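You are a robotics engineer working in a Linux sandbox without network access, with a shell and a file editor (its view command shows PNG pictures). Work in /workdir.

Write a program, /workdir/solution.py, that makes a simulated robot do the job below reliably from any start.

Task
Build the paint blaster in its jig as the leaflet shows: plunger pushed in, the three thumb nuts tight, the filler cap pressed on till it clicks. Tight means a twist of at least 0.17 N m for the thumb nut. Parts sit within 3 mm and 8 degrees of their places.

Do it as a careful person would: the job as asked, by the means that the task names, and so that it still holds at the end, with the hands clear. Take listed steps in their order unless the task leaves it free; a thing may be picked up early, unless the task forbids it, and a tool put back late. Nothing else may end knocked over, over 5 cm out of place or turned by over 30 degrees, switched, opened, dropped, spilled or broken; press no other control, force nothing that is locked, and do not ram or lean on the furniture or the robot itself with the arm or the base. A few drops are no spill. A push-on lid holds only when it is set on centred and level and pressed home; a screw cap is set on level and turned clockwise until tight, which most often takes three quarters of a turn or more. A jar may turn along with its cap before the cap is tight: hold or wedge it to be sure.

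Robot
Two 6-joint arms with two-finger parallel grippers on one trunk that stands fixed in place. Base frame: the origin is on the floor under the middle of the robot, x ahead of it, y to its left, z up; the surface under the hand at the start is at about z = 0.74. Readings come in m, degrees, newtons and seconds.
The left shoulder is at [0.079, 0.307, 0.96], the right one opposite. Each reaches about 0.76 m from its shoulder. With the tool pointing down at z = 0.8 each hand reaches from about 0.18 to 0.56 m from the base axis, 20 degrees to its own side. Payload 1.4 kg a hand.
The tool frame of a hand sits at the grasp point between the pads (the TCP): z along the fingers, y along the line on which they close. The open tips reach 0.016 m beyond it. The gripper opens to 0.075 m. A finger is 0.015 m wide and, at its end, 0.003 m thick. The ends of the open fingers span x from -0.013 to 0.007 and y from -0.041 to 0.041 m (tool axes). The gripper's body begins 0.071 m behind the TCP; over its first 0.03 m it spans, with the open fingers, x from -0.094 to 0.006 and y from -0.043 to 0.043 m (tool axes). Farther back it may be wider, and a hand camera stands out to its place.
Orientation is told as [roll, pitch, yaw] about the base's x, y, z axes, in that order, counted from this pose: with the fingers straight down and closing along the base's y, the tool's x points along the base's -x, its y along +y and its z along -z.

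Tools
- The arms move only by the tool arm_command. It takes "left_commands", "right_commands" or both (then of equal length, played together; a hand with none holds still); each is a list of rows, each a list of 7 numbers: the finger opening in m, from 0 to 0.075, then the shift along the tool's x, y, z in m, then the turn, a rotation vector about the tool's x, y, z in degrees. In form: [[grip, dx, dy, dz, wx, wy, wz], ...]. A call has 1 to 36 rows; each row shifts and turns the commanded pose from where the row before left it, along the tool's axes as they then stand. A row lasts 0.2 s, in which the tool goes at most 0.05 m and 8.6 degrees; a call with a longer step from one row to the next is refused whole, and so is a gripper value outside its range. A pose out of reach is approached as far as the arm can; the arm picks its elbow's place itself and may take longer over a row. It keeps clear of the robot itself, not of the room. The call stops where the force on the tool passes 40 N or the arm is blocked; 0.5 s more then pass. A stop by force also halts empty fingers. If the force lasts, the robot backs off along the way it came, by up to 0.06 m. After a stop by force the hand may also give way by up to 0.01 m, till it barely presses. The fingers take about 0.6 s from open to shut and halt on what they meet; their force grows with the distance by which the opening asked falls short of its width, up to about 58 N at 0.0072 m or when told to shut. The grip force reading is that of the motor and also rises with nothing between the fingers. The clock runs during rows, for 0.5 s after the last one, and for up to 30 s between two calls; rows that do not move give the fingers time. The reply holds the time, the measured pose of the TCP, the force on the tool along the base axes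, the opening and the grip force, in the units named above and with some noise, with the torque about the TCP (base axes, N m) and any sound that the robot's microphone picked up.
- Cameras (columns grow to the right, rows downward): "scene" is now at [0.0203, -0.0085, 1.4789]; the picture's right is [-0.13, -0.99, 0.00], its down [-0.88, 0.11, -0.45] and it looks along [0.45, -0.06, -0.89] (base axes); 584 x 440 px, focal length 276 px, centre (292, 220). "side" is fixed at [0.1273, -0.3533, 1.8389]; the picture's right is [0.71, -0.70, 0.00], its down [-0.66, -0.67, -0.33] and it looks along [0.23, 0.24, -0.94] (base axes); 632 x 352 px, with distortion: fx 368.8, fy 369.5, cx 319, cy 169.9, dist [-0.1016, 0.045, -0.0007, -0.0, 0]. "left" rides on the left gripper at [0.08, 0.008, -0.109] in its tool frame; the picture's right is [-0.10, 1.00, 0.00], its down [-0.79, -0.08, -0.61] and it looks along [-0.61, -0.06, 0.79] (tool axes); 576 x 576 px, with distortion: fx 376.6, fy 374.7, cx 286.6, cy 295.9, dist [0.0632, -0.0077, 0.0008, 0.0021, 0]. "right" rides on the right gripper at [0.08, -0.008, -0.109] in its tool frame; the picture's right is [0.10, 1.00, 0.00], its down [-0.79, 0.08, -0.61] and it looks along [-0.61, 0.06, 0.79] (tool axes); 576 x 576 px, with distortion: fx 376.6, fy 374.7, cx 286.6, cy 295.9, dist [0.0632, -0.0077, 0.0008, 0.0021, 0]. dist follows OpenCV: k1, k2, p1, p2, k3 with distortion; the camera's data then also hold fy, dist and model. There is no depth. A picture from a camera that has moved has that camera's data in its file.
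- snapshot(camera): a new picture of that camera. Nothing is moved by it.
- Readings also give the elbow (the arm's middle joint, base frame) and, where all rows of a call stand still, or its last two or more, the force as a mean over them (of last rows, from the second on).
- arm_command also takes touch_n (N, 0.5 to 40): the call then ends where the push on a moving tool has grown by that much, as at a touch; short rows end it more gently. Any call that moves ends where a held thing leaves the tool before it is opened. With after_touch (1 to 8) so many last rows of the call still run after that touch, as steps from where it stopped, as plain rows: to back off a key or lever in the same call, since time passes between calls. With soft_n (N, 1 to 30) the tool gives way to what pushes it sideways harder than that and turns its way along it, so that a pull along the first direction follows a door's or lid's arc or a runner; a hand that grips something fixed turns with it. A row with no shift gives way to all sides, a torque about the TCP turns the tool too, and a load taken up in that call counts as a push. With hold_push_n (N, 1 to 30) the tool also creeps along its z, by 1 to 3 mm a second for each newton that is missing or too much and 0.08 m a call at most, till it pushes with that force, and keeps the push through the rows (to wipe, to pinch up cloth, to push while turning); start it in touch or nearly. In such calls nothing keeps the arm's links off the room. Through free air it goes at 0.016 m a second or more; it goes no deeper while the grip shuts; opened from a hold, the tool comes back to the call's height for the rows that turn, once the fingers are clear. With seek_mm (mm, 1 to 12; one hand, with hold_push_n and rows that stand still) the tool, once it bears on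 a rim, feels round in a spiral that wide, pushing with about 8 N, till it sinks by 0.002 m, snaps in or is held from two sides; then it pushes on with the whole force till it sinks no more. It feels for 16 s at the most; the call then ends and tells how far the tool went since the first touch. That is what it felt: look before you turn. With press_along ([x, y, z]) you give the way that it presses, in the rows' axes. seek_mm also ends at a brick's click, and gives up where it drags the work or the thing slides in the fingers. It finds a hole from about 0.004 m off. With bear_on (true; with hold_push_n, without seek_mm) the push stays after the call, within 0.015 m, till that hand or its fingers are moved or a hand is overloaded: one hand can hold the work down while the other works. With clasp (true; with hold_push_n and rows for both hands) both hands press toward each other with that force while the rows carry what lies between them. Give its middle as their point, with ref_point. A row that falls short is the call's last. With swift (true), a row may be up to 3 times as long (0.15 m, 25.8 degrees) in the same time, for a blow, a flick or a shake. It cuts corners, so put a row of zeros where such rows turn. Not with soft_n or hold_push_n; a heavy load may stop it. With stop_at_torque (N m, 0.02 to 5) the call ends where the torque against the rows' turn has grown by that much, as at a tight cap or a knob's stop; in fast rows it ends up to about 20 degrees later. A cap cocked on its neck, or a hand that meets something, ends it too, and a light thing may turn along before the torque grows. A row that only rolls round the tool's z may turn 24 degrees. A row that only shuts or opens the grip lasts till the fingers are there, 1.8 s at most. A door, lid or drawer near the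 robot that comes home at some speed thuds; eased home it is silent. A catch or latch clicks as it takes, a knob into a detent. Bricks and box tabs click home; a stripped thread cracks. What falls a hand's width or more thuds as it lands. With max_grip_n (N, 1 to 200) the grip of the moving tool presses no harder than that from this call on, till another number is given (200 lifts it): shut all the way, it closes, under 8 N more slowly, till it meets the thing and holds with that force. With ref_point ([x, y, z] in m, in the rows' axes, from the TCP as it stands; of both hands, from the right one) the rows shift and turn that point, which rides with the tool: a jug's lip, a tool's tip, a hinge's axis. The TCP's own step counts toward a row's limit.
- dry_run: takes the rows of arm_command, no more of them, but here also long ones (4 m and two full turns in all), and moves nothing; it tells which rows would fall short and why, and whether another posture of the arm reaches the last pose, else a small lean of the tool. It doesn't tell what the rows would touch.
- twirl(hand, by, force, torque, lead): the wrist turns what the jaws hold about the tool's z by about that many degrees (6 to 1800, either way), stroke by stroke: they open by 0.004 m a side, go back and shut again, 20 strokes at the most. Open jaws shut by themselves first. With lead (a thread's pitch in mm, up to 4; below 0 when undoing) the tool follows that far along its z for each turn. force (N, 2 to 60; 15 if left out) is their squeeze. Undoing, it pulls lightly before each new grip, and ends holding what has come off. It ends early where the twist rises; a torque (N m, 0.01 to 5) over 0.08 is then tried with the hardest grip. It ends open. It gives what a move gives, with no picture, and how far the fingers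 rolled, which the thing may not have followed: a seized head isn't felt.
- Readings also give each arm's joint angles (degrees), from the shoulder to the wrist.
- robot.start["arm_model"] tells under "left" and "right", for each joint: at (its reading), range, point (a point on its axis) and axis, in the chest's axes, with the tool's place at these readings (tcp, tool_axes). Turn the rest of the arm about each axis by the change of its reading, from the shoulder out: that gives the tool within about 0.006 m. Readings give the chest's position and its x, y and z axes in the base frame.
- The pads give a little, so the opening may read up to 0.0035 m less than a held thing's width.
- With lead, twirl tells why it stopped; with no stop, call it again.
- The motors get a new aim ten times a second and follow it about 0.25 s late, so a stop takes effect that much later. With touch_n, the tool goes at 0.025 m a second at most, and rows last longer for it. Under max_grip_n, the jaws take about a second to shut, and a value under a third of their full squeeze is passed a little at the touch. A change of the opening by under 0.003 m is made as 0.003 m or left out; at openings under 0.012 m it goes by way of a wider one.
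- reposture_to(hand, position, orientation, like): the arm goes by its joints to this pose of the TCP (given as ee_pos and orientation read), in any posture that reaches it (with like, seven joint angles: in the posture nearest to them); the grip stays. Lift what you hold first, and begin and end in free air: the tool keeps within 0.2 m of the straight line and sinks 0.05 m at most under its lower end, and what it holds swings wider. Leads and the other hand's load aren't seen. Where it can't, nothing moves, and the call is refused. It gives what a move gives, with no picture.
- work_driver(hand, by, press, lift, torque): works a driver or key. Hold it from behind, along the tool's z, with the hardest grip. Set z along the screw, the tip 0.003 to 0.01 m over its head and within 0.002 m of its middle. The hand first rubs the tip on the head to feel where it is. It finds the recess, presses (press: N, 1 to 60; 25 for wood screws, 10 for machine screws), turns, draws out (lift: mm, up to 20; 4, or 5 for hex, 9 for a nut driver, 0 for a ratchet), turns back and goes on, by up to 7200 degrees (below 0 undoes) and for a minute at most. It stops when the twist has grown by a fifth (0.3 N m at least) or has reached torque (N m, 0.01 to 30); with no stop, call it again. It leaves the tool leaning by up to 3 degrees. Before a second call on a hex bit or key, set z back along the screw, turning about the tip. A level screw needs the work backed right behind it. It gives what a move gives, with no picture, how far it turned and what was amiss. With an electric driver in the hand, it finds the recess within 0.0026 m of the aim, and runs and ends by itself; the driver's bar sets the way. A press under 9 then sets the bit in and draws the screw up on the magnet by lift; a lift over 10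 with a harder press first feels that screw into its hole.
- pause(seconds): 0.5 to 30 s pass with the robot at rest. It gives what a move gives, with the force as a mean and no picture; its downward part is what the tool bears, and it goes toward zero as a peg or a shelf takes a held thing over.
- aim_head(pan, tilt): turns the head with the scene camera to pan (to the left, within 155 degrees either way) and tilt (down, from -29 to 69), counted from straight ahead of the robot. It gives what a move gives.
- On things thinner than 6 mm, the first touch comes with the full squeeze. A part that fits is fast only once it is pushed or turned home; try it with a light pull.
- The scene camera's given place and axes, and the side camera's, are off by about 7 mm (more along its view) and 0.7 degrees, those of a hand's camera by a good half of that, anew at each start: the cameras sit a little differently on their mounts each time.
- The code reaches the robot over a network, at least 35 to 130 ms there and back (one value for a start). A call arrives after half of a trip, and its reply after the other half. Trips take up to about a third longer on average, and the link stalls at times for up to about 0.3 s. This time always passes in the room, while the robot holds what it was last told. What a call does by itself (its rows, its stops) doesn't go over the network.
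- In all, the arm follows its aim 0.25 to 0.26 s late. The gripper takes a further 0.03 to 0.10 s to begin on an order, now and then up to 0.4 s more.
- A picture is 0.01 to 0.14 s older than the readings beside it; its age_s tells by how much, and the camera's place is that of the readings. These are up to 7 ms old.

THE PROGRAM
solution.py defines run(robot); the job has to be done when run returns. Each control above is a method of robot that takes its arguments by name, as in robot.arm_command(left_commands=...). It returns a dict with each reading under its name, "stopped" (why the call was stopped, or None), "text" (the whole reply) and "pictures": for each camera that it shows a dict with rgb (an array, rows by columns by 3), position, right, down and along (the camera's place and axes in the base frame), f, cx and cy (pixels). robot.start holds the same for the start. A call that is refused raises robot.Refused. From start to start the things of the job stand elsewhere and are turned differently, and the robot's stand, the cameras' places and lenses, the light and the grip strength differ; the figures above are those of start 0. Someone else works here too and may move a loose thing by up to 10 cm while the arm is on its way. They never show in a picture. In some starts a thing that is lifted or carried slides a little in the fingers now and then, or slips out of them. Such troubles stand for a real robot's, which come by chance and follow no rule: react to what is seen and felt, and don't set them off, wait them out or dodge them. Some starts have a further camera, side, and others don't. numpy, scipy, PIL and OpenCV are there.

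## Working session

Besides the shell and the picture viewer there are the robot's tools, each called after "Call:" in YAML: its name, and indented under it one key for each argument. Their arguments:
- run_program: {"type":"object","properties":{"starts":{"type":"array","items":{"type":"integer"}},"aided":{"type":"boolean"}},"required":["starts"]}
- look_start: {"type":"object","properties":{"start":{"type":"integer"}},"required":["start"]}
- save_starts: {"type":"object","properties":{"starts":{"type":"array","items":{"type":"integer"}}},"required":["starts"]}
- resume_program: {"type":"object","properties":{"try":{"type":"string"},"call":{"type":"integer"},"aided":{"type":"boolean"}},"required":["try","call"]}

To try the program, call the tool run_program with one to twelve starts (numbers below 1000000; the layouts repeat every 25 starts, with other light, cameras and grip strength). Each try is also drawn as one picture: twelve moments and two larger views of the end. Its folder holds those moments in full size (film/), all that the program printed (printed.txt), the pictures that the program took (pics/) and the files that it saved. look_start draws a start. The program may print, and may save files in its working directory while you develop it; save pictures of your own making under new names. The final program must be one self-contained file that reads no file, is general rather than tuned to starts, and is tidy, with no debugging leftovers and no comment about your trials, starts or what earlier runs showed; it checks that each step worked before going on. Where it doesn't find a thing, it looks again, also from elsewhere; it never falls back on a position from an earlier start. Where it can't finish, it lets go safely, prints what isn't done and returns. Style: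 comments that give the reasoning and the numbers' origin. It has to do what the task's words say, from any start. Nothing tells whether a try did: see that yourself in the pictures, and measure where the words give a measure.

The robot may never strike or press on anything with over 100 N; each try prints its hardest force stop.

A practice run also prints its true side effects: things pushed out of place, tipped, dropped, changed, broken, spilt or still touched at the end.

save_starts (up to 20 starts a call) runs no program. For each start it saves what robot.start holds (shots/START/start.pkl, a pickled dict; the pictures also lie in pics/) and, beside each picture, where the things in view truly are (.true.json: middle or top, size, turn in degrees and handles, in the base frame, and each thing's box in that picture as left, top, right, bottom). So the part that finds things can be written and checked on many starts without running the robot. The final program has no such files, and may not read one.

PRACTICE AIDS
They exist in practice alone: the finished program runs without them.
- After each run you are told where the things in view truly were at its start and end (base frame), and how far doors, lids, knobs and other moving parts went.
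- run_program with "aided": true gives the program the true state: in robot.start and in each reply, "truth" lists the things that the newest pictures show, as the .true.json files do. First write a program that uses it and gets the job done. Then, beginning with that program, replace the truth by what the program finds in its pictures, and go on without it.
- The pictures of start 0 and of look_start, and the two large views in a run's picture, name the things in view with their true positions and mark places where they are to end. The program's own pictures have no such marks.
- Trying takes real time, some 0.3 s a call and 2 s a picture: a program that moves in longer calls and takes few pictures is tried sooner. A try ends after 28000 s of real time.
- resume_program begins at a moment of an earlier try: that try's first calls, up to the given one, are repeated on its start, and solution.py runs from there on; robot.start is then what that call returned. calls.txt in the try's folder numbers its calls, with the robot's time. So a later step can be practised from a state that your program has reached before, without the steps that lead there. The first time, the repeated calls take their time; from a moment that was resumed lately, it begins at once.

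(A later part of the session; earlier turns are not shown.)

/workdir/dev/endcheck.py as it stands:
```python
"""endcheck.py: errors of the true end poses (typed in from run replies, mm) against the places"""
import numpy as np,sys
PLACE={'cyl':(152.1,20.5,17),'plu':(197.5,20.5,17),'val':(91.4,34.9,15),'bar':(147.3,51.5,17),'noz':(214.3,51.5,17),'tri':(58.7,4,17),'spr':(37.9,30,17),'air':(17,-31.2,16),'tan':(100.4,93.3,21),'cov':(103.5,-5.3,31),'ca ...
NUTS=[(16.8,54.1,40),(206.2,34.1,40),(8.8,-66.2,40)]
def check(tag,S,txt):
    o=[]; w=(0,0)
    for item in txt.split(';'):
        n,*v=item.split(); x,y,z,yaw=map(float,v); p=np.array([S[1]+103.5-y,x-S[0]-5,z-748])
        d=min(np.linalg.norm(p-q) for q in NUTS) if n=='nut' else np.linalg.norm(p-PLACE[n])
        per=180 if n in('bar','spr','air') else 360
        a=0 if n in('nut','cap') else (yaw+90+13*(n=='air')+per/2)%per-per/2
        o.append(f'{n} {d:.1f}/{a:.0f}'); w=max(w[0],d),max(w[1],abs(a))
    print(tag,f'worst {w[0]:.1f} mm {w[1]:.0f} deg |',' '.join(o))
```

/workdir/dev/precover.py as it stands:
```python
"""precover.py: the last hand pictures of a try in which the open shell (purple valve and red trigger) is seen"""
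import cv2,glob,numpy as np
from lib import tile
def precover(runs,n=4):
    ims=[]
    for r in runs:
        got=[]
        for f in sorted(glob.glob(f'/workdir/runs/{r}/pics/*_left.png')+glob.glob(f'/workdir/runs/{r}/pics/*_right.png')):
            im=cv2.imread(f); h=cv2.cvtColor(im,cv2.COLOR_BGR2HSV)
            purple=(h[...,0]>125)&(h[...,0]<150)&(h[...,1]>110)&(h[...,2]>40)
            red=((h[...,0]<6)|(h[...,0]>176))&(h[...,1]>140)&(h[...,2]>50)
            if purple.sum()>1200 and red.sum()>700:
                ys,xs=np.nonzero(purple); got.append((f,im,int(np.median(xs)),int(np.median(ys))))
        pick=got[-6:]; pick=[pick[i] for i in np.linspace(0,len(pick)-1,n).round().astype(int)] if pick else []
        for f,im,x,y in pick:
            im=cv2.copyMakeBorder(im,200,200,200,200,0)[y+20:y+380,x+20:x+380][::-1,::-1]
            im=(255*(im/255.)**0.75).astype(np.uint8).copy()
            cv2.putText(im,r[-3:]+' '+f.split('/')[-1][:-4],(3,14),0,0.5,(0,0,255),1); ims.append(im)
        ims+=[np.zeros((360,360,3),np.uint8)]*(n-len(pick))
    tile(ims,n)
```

Call:
run_program:
  starts: [414,415,416,417,418,420]

```text
start 414: the program ran to its end; ended at 1843 s after 750 calls; force stops 0; side effects: none; picture: runs/034_start414/film.png
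truly, at the start (base frame, m): pump cylinder middle [0.57, -0.362, 0.754], turned -26.0 degrees; blaster plunger middle [0.73, 0.439, 0.749], turned -35.0 degrees; valve block middle [0.554, -0.264, 0.753], turned 161.0 degrees; blaster barrel middle [0.417, -0.189, 0.748], turned 47.0 degrees; nozzle middle [0.565, -0.428, 0.749], turned -175.0 degrees; blaster trigger middle [0.668, -0.063, 0.746], turned -139.0 degrees; trigger spring middle [0.68, 0.106, 0.746], turned 31.0 degrees; air chamber middle [0.345, -0.145, 0.753], turned 158.0 degrees; blaster tank middle [0.583, 0.217, 0.761], turned 91.0 degrees; blaster cover middle [0.424, 0.388, 0.754], turned 94.0 degrees; filler cap middle [0.416, -0.42, 0.746], turned -116.0 degrees; thumb nut middle [0.34, 0.029, 0.745], turned 74.0 degrees; thumb nut middle [0.526, -0.185, 0.745], turned -118.0 degrees; thumb nut middle [0.369, -0.259, 0.745], turned 32.0 degrees; plunger rest middle [0.6, 0.365, 0.745], turned -90.0 degrees
truly, at the end (base frame, m): pump cylinder middle [0.502, -0.032, 0.765], turned -90.0 degrees; blaster plunger middle [0.501, -0.077, 0.765], turned -91.0 degrees; valve block middle [0.516, 0.028, 0.763], turned -90.0 degrees; blaster barrel middle [0.533, -0.027, 0.765], turned 90.0 degrees; nozzle middle [0.533, -0.094, 0.765], turned -91.0 degrees; blaster trigger middle [0.485, 0.062, 0.765], turned -91.0 degrees; trigger spring middle [0.511, 0.082, 0.765], turned 90.0 degrees; air chamber middle [0.45, 0.103, 0.764], turned -103.0 degrees; blaster tank middle [0.574, 0.02, 0.769], turned -90.0 degrees; blaster cover middle [0.475, 0.016, 0.779], turned -90.0 degrees; filler cap middle [0.579, 0.005, 0.788], turned -97.0 degrees; thumb nut middle [0.535, 0.103, 0.788], turned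 25.0 degrees; thumb nut middle [0.515, -0.086, 0.788], turned -36.0 degrees; thumb nut middle [0.415, 0.111, 0.788], turned -118.0 degrees; plunger rest middle [0.6, 0.365, 0.745], turned -90.0 degrees
plunger: stopped in row 5 (left hand): the held thing left the tool; the commanded pose is now the measured one; trying again
spring: the spring is beyond this grasp; trying again
spring: the spring does not go down in its place; trying again
The blaster is built.

start 415: the program ran to its end; ended at 1544 s after 650 calls; force stops 0; side effects: none; picture: runs/034_start415/film.png
truly, at the start (base frame, m): pump cylinder middle [0.496, -0.489, 0.754], turned -35.0 degrees; blaster plunger middle [0.608, 0.438, 0.749], turned 144.0 degrees; valve block middle [0.35, -0.306, 0.753], turned 105.0 degrees; blaster barrel middle [0.429, -0.212, 0.748], turned -153.0 degrees; nozzle middle [0.5, -0.267, 0.749], turned 79.0 degrees; blaster trigger middle [0.568, -0.198, 0.746], turned -40.0 degrees; trigger spring middle [0.527, 0.225, 0.746], turned -135.0 degrees; air chamber middle [0.424, -0.378, 0.753], turned -87.0 degrees; blaster tank middle [0.217, 0.106, 0.761], turned 162.0 degrees; blaster cover middle [0.305, 0.431, 0.754], turned -132.0 degrees; filler cap middle [0.6, -0.018, 0.746], turned 48.0 degrees; thumb nut middle [0.603, -0.071, 0.745], turned -173.0 degrees; thumb nut middle [0.226, -0.002, 0.745], turned 163.0 degrees; thumb nut middle [0.229, -0.368, 0.745], turned -116.0 degrees; studded blaster shell middle [0.375, 0.017, 0.771], turned -90.0 degrees; plunger rest middle [0.5, 0.365, 0.745], turned -90.0 degrees
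truly, at the end (base frame, m): pump cylinder middle [0.402, -0.031, 0.765], turned -90.0 degrees; blaster plunger middle [0.402, -0.078, 0.765], turned -90.0 degrees; valve block middle [0.415, 0.029, 0.763], turned -90.0 degrees; blaster barrel middle [0.432, -0.026, 0.765], turned -90.0 degrees; nozzle middle [0.432, -0.093, 0.765], turned -90.0 degrees; blaster trigger middle [0.385, 0.062, 0.765], turned -88.0 degrees; air chamber middle [0.349, 0.104, 0.764], turned -103.0 degrees; blaster tank middle [0.474, 0.021, 0.769], turned -91.0 degrees; blaster cover middle [0.376, 0.018, 0.779], turned -90.0 degrees; filler cap middle [0.479, 0.006, 0.788], turned 110.0 degrees; thumb nut middle [0.434, 0.104, 0.788], turned -126.0 degrees; thumb nut middle [0.314, 0.112, 0.788], turned 95.0 degrees; thumb nut middle [0.414, -0.085, 0.788], turned -102.0 degrees; plunger rest middle [0.5, 0.365, 0.745], turned -90.0 degrees
air chamber: the air chamber does not go down in its place; trying again
trigger: the trigger is not where it was; trying again
The blaster is built.

start 416: the program ran to its end; ended at 1564 s after 636 calls; force stops 0; side effects: none; picture: runs/034_start416/film.png
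truly, at the start (base frame, m): pump cylinder middle [0.539, -0.407, 0.754], turned 80.0 degrees; blaster plunger middle [0.687, 0.272, 0.752], turned -175.0 degrees; valve block middle [0.666, -0.068, 0.753], turned 1.0 degrees; blaster barrel middle [0.611, -0.456, 0.748], turned -132.0 degrees; nozzle middle [0.69, -0.475, 0.749], turned -19.0 degrees; blaster trigger middle [0.384, -0.449, 0.746], turned -170.0 degrees; trigger spring middle [0.542, 0.201, 0.746], turned -72.0 degrees; air chamber middle [0.344, -0.23, 0.753], turned -112.0 degrees; blaster tank middle [0.621, 0.147, 0.761], turned -2.0 degrees; blaster cover middle [0.391, 0.274, 0.754], turned 85.0 degrees; filler cap middle [0.455, -0.355, 0.746], turned 52.0 degrees; thumb nut middle [0.454, -0.277, 0.745], turned 51.0 degrees; thumb nut middle [0.336, 0.015, 0.745], turned -76.0 degrees; thumb nut middle [0.35, -0.312, 0.745], turned -152.0 degrees; studded blaster shell middle [0.475, -0.034, 0.771], turned -90.0 degrees
truly, at the end (base frame, m): pump cylinder middle [0.501, -0.082, 0.765], turned -90.0 degrees; blaster plunger middle [0.501, -0.129, 0.765], turned -91.0 degrees; valve block middle [0.515, -0.022, 0.763], turned -91.0 degrees; blaster barrel middle [0.532, -0.078, 0.765], turned 89.0 degrees; nozzle middle [0.532, -0.145, 0.765], turned -90.0 degrees; blaster trigger middle [0.485, 0.012, 0.765], turned -92.0 degrees; trigger spring middle [0.511, 0.031, 0.765], turned -90.0 degrees; air chamber middle [0.45, 0.053, 0.764], turned -103.0 degrees; blaster tank middle [0.574, -0.031, 0.769], turned -91.0 degrees; blaster cover middle [0.476, -0.034, 0.779], turned -90.0 degrees; filler cap middle [0.579, -0.046, 0.788], turned 88.0 degrees; thumb nut middle [0.513,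 -0.137, 0.788], turned 99.0 degrees; thumb nut middle [0.535, 0.052, 0.788], turned -121.0 degrees; thumb nut middle [0.415, 0.061, 0.788], turned -71.0 degrees
nozzle: the fingers came down on the nozzle; trying again
The blaster is built.

start 417: the program ran to its end; ended at 1608 s after 669 calls; force stops 0; side effects: none; picture: runs/034_start417/film.png
truly, at the start (base frame, m): pump cylinder middle [0.558, -0.137, 0.754], turned 153.0 degrees; blaster plunger middle [0.621, 0.345, 0.752], turned -10.0 degrees; valve block middle [0.291, -0.098, 0.753], turned -65.0 degrees; blaster barrel middle [0.659, -0.231, 0.748], turned -127.0 degrees; nozzle middle [0.484, -0.322, 0.749], turned 75.0 degrees; blaster trigger middle [0.623, 0.028, 0.746], turned 83.0 degrees; trigger spring middle [0.515, 0.247, 0.746], turned -11.0 degrees; air chamber middle [0.364, -0.403, 0.753], turned 17.0 degrees; blaster tank middle [0.598, 0.173, 0.761], turned -93.0 degrees; blaster cover middle [0.344, 0.345, 0.754], turned -84.0 degrees; filler cap middle [0.269, -0.285, 0.746], turned -125.0 degrees; thumb nut middle [0.289, 0.014, 0.745], turned 75.0 degrees; thumb nut middle [0.469, -0.134, 0.745], turned -51.0 degrees; thumb nut middle [0.571, -0.228, 0.745], turned -32.0 degrees; studded blaster shell middle [0.425, 0.067, 0.771], turned -90.0 degrees; plunger rest middle [0.646, 0.378, 0.745], turned -53.0 degrees
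truly, at the end (base frame, m): pump cylinder middle [0.451, 0.019, 0.765], turned -90.0 degrees; blaster plunger middle [0.451, -0.027, 0.765], turned -90.0 degrees; blaster barrel middle [0.482, 0.023, 0.765], turned -90.0 degrees; nozzle middle [0.482, -0.043, 0.765], turned -89.0 degrees; blaster trigger middle [0.435, 0.113, 0.765], turned -93.0 degrees; air chamber middle [0.4, 0.154, 0.764], turned 77.0 degrees; blaster tank middle [0.524, 0.07, 0.769], turned -90.0 degrees; blaster cover middle [0.426, 0.067, 0.779], turned -90.0 degrees; filler cap middle [0.529, 0.055, 0.788], turned 175.0 degrees; thumb nut middle [0.484, 0.153, 0.788], turned 85.0 degrees; thumb nut middle [0.464, -0.036, 0.788], turned 2.0 degrees; thumb nut middle [0.365, 0.162, 0.788], turned 163.0 degrees
The blaster is built.

start 418: the program ran to its end; ended at 1671 s after 688 calls; force stops 0; side effects: none; picture: runs/034_start418/film.png
truly, at the start (base frame, m): pump cylinder middle [0.545, -0.321, 0.754], turned 1.0 degrees; blaster plunger middle [0.55, 0.383, 0.749], turned 103.0 degrees; valve block middle [0.424, -0.244, 0.753], turned -103.0 degrees; blaster barrel middle [0.672, -0.43, 0.748], turned -25.0 degrees; nozzle middle [0.468, -0.401, 0.749], turned 3.0 degrees; blaster trigger middle [0.523, -0.484, 0.746], turned -125.0 degrees; trigger spring middle [0.651, 0.172, 0.746], turned -140.0 degrees; air chamber middle [0.439, -0.33, 0.753], turned 77.0 degrees; blaster tank middle [0.664, -0.004, 0.761], turned -93.0 degrees; blaster cover middle [0.414, 0.252, 0.754], turned 88.0 degrees; filler cap middle [0.357, -0.246, 0.746], turned -68.0 degrees; thumb nut middle [0.335, -0.046, 0.745], turned -49.0 degrees; thumb nut middle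 [0.519, -0.271, 0.745], turned 97.0 degrees; thumb nut middle [0.346, -0.353, 0.745], turned -116.0 degrees; studded blaster shell middle [0.475, -0.034, 0.771], turned -90.0 degrees
truly, at the end (base frame, m): pump cylinder middle [0.501, -0.082, 0.765], turned -90.0 degrees; blaster plunger middle [0.5, -0.127, 0.765], turned -91.0 degrees; valve block middle [0.515, -0.022, 0.763], turned -90.0 degrees; blaster barrel middle [0.532, -0.078, 0.765], turned 90.0 degrees; nozzle middle [0.531, -0.144, 0.765], turned -91.0 degrees; blaster trigger middle [0.485, 0.012, 0.765], turned -93.0 degrees; air chamber middle [0.45, 0.053, 0.764], turned 76.0 degrees; blaster tank middle [0.573, -0.031, 0.769], turned -90.0 degrees; blaster cover middle [0.474, -0.033, 0.779], turned -90.0 degrees; filler cap middle [0.578, -0.046, 0.788], turned -48.0 degrees; thumb nut middle [0.535, 0.053, 0.788], turned -106.0 degrees; thumb nut middle [0.513, -0.136, 0.788], turned 131.0 degrees; thumb nut middle [0.415, 0.062, 0.788], turned -97.0 degrees
valve block: the valve block does not go down in its place; trying again
tank: the fingers missed the tank; trying again
The blaster is built.

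start 420: the program ran to its end; ended at 1656 s after 691 calls; force stops 0; side effects: none; picture: runs/034_start420/film.png
truly, at the start (base frame, m): pump cylinder middle [0.617, 0.121, 0.754], turned -92.0 degrees; blaster plunger middle [0.745, 0.394, 0.749], turned -147.0 degrees; valve block middle [0.535, -0.301, 0.753], turned -8.0 degrees; blaster barrel middle [0.447, -0.18, 0.748], turned 43.0 degrees; nozzle middle [0.338, -0.102, 0.749], turned 71.0 degrees; blaster trigger middle [0.644, -0.232, 0.746], turned 54.0 degrees; trigger spring middle [0.45, 0.584, 0.746], turned -128.0 degrees; air chamber middle [0.401, -0.337, 0.753], turned -99.0 degrees; blaster tank middle [0.551, 0.322, 0.761], turned -178.0 degrees; blaster cover middle [0.357, 0.456, 0.754], turned 172.0 degrees; filler cap middle [0.265, -0.243, 0.746], turned -20.0 degrees; thumb nut middle [0.381, -0.197, 0.745], turned 160.0 degrees; thumb nut middle [0.307, -0.356, 0.745], turned -13.0 degrees; thumb nut middle [0.503, -0.104, 0.745], turned 122.0 degrees; studded blaster shell middle [0.425, 0.116, 0.771], turned -90.0 degrees; plunger rest middle [0.55, 0.465, 0.745], turned -90.0 degrees
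truly, at the end (base frame, m): pump cylinder middle [0.451, 0.068, 0.765], turned -90.0 degrees; blaster plunger middle [0.451, 0.024, 0.765], turned -90.0 degrees; valve block middle [0.465, 0.128, 0.763], turned -90.0 degrees; blaster barrel middle [0.481, 0.072, 0.765], turned 90.0 degrees; nozzle middle [0.481, 0.006, 0.765], turned -90.0 degrees; blaster trigger middle [0.434, 0.161, 0.765], turned -88.0 degrees; trigger spring middle [0.459, 0.181, 0.765], turned -90.0 degrees; air chamber middle [0.398, 0.203, 0.764], turned 77.0 degrees; blaster tank middle [0.523, 0.119, 0.769], turned -90.0 degrees; blaster cover middle [0.424, 0.116, 0.779], turned -90.0 degrees; filler cap middle [0.528, 0.104, 0.788], turned -19.0 degrees; thumb nut middle [0.484, 0.203, 0.788], turned -147.0 degrees; thumb nut middle [0.364, 0.211, 0.788], turned -102.0 degrees; thumb nut middle [0.464, 0.014, 0.788], turned -177.0 degrees; plunger rest middle [0.55, 0.465, 0.745], turned -90.0 degrees
valve block: stopped in row 5 (left hand): the held thing left the tool; the commanded pose is now the measured one; trying again
The blaster is built.
```

```bash
cd /workdir; cmp solution.py bak/final_c14b.py && echo same; cd dev; ./R <<'E'
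from endcheck import *
check('414',(475,16),'cyl 502 -32 765 -90;plu 501 -77 765 -91;val 516 28 763 -90;bar 533 -27 765 90;noz 533 -94 765 -91;tri 485 62 765 -91;spr 511 82 765 90;air 450 103 764 -103;tan 574 20 769 -90;cov 475 16 779 -90;cap 579 5 788 0;nut 535 103 788 0;nut 515 -86 788 0;nut 415 111 788 0')
check('415',(375,17),'cyl 402 -31 765 -90;plu 402 -78 765 -90;val 415 29 763 -90;bar 432 -26 765 -90;noz 432 -93 765 -90;tri 385 62 765 -88;air 349 104 764 -103;tan 474 21 769 -91;cov 376 18 779 -90;cap 479 6 788 0;nut 434 104 788 0;nut 314 112 788 0;nut 414 -85 788 0')
check('416',(475,-34),'cyl 501 -82 765 -90;plu 501 -129 765 -91;val 515 -22 763 -91;bar 532 -78 765 89;noz 532 -145 765 -90;tri 485 12 765 -92;spr 511 31 765 -90;air 450 53 764 -103;tan 574 -31 769 -91;cov 476 -34 779 -90;cap 579 -46 788 0;nut 513 -137 788 0;nut 535 52 788 0;nut 415 61 788 0')
check('417',(425,67),'cyl 451 19 765 -90;plu 451 -27 765 -90;bar 482 23 765 -90;noz 482 -43 765 -89;tri 435 113 765 -93;air 400 154 764 77;tan 524 70 769 -90;cov 426 67 779 -90;cap 529 55 788 0;nut 484 153 788 0;nut 464 -36 788 0;nut 365 162 788 0')
check('418',(475,-34),'cyl 501 -82 765 -90;plu 500 -127 765 -91;val 515 -22 763 -90;bar 532 -78 765 90;noz 531 -144 765 -91;tri 485 12 765 -93;air 450 53 764 76;tan 573 -31 769 -90;cov 474 -33 779 -90;cap 578 -46 788 0;nut 535 53 788 0;nut 513 -136 788 0;nut 415 62 788 0')
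check('420',(425,116),'cyl 451 68 765 -90;plu 451 24 765 -90;val 465 128 763 -90;bar 481 72 765 90;noz 481 6 765 -90;tri 434 161 765 -88;spr 459 181 765 -90;air 398 203 764 77;tan 523 119 769 -90;cov 424 116 779 -90;cap 528 104 788 0;nut 484 203 788 0;nut 364 211 788 0;nut 464 14 788 0')
from precover import *
precover(['034_start415','034_start417','034_start418'])
E
ls /workdir/runs/034_start420/film
```

```text
same
414 worst 1.7 mm 1 deg | cyl 1.6/0 plu 1.1/-1 val 1.1/0 bar 1.7/0 noz 1.7/-1 tri 1.6/-1 spr 1.1/0 air 1.3/0 tan 1.1/0 cov 0.3/0 cap 1.6/0 nut 0.9/0 nut 1.1/0 nut 1.2/0
415 worst 1.8 mm 2 deg | cyl 1.6/0 plu 1.8/0 val 0.1/0 bar 0.9/0 noz 0.9/0 tri 1.0/2 air 0.5/0 tan 1.1/-1 cov 1.6/0 cap 1.6/0 nut 0.3/0 nut 0.4/0 nut 0.7/0
416 worst 1.6 mm 2 deg | cyl 0.8/0 plu 1.1/-1 val 0.1/-1 bar 0.5/-1 noz 0.5/0 tri 1.6/-2 spr 1.2/0 air 1.3/0 tan 0.7/-1 cov 1.3/0 cap 0.7/0 nut 1.1/0 nut 1.1/0 nut 1.2/0
417 worst 1.6 mm 3 deg | cyl 0.8/0 plu 0.5/0 bar 0.5/0 noz 0.9/1 tri 1.6/-3 air 1.3/0 tan 0.7/0 cov 1.3/0 cap 0.7/0 nut 0.7/0 nut 0.3/0 nut 1.2/0
418 worst 1.8 mm 3 deg | cyl 0.8/0 plu 1.1/-1 val 0.1/0 bar 0.5/0 noz 0.9/-1 tri 1.6/-3 air 1.3/-1 tan 0.3/0 cov 1.2/0 cap 0.7/0 nut 0.9/0 nut 1.3/0 nut 1.8/0
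420 worst 2.1 mm 2 deg | cyl 0.8/0 plu 2.1/0 val 0.1/0 bar 0.5/0 noz 0.9/0 tri 0.2/2 spr 1.2/0 air 0.9/0 tan 0.3/0 cov 0.7/0 cap 0.7/0 nut 0.3/0 nut 0.4/0 nut 0.7/0
00_0s.png
01_40s.png
02_96s.png
03_176s.png
04_255s.png
05_397s.png
06_555s.png
07_857s.png
08_1004s.png
09_1179s.png
10_1461s.png
11_1656s.png
```

View /workdir/tmp/a.png

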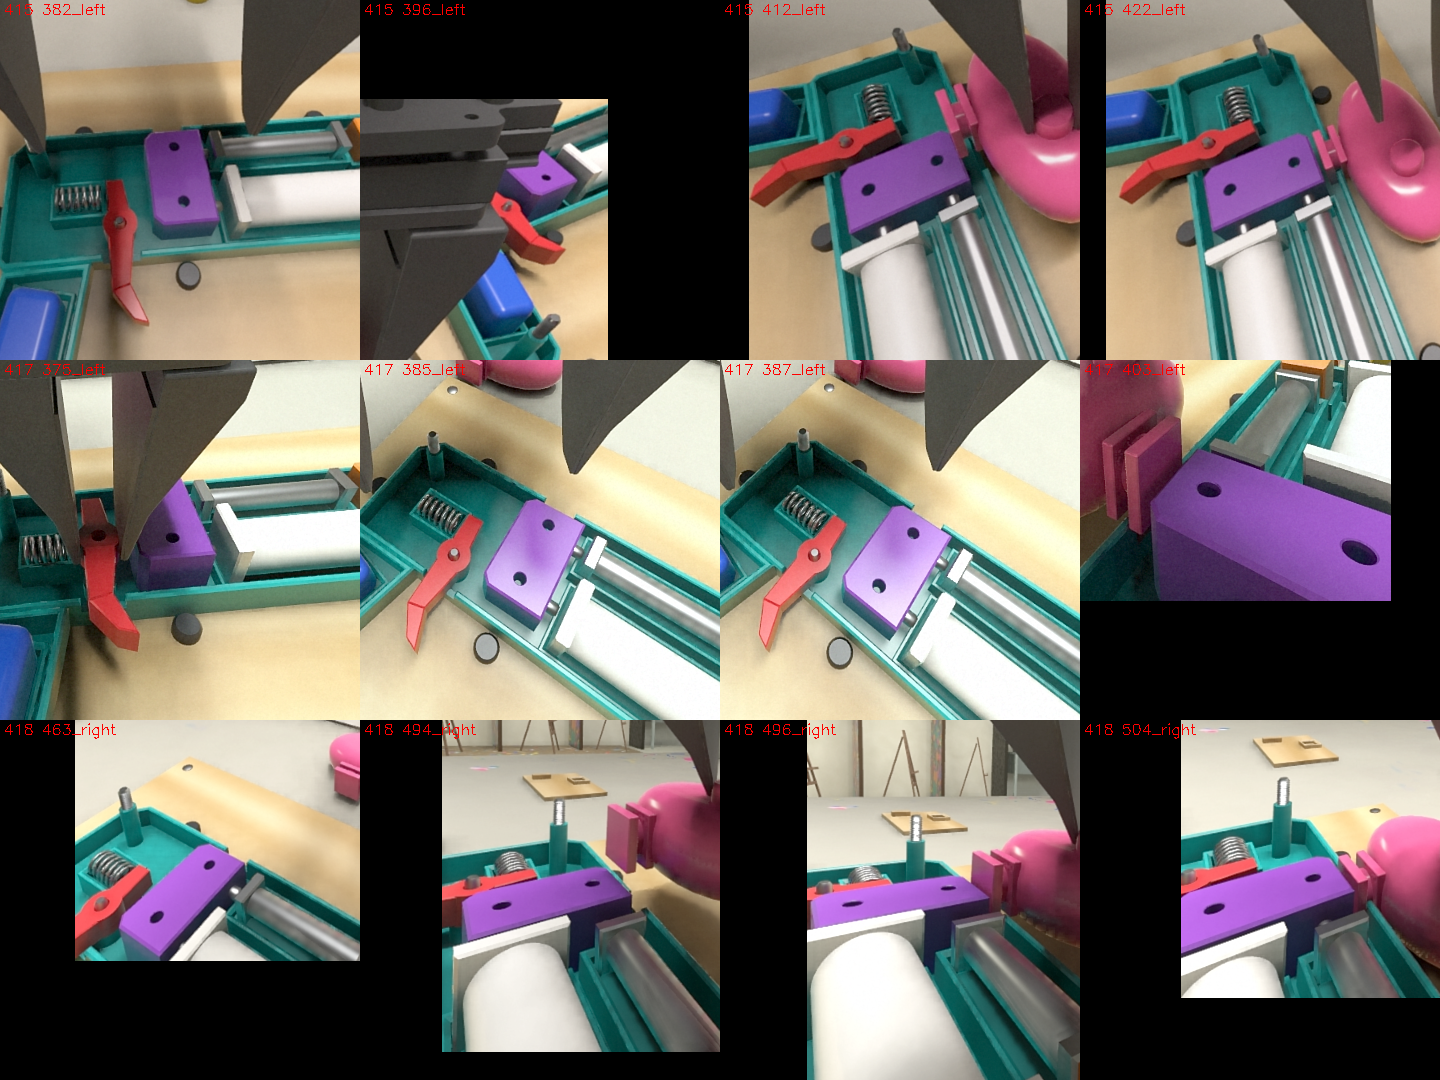

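View /workdir/runs/034_start420/film.png

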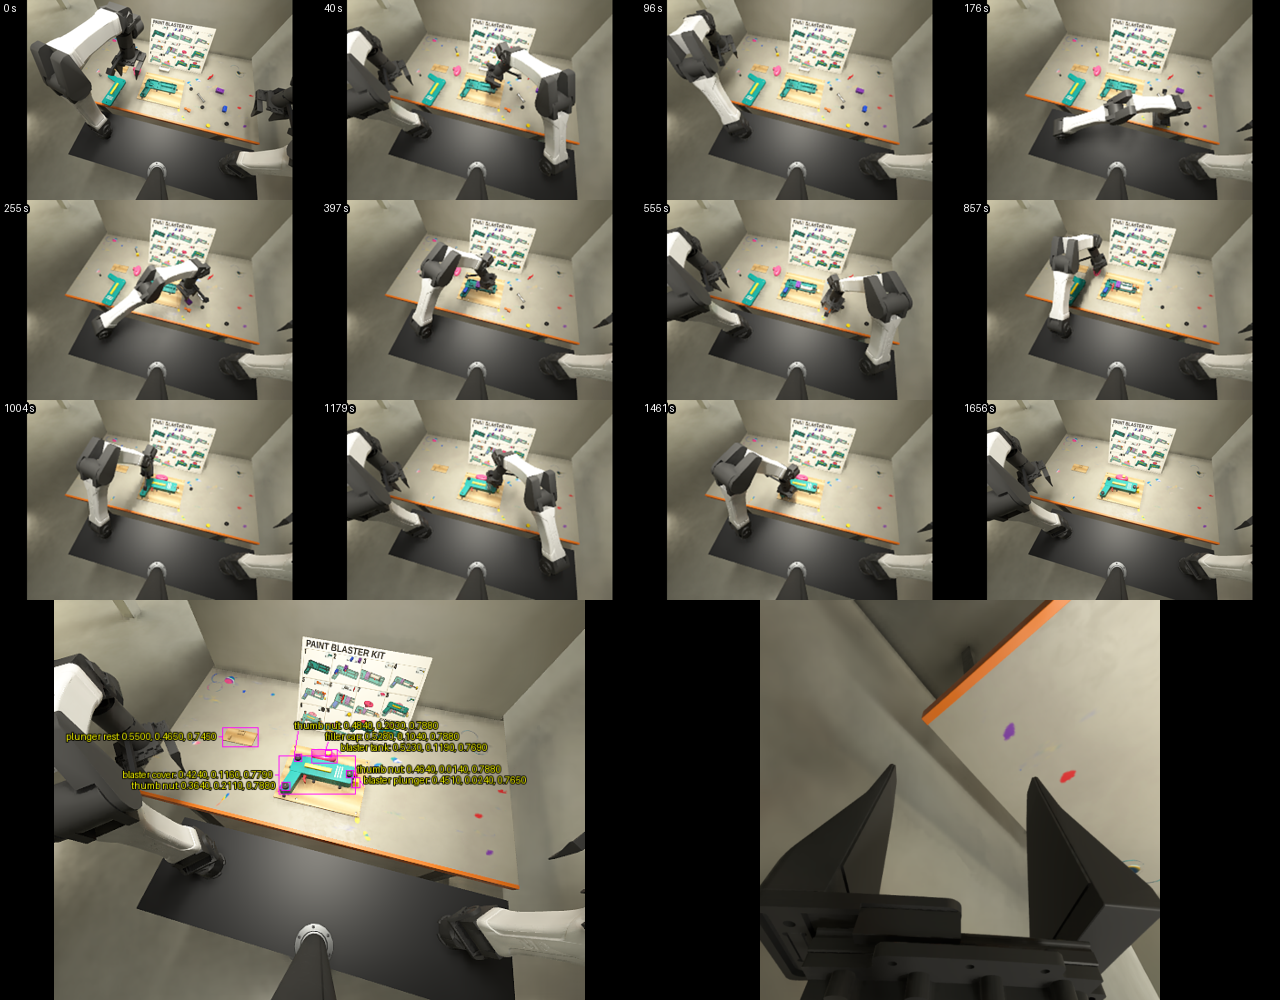

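```bash
cd /workdir; python -m py_compile solution.py && echo compiles; wc -l solution.py; grep -nE "^(import|from) " solution.py; echo "--- file access / debugging / trial talk:"; grep -nEi "open\(|imread|imwrite|pickle|json|np\.(load|save)|truth|breakpoint|pdb|TODO|XXX|debug|start [0-9]+|trial|earlier run" solution.py; echo "--- prints:"; grep -n "print(" solution.py; for r in runs/033_* runs/034_*; do cmp -s $r/solution.py solution.py && echo -n "same " || echo -n "DIFF "; done; echo; cat runs/033_*/printed.txt runs/034_*/printed.txt | sed 's/^[a-z ]*: //' | sed -E 's/the (pump cylinder|valve block|air chamber|thumb nut|filler cap|spring|trigger|tank|nozzle|plunger|cover|barrel)/the X/' | sort | uniq -c | sort -rn
```

```text
compiles
2275 solution.py
8:import collections
9:import contextlib
10:import functools
11:import itertools
13:import cv2
14:import numpy as np
15:from scipy.spatial.transform import Rotation
--- file access / debugging / trial talk:
--- prints:
2173:        print(f'The {part.kind.name} may not sit quite right.')
2227:            print(f'{kind.name}: {why}; trying again')
2237:        print(f'{kind.name}: {why}')
2263:        print(f'Stopped: {why!r}')
2269:        print(f'The hands could not be drawn back: {why}')
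2271:        print('Not fitted: ' + ', '.join(kind.name for kind, _ in steps))
2273:        print('All parts are fitted, but these may not sit right: ' + ', '.join(kind.name for kind in astray))
2275:        print('The blaster is built.')
same same same same same same same same same same same same same same 
     14 The blaster is built.
      6 the X is not where it was; trying again
      5 the X does not go down in its place; trying again
      2 the fingers missed the X; trying again
      2 the X is beyond this grasp; trying again
      2 stopped in row 5 (left hand): the held thing left the tool; the commanded pose is now the measured one; trying again
      1 the fingers came down on the X; trying again
      1 the X does not go on; trying again
```

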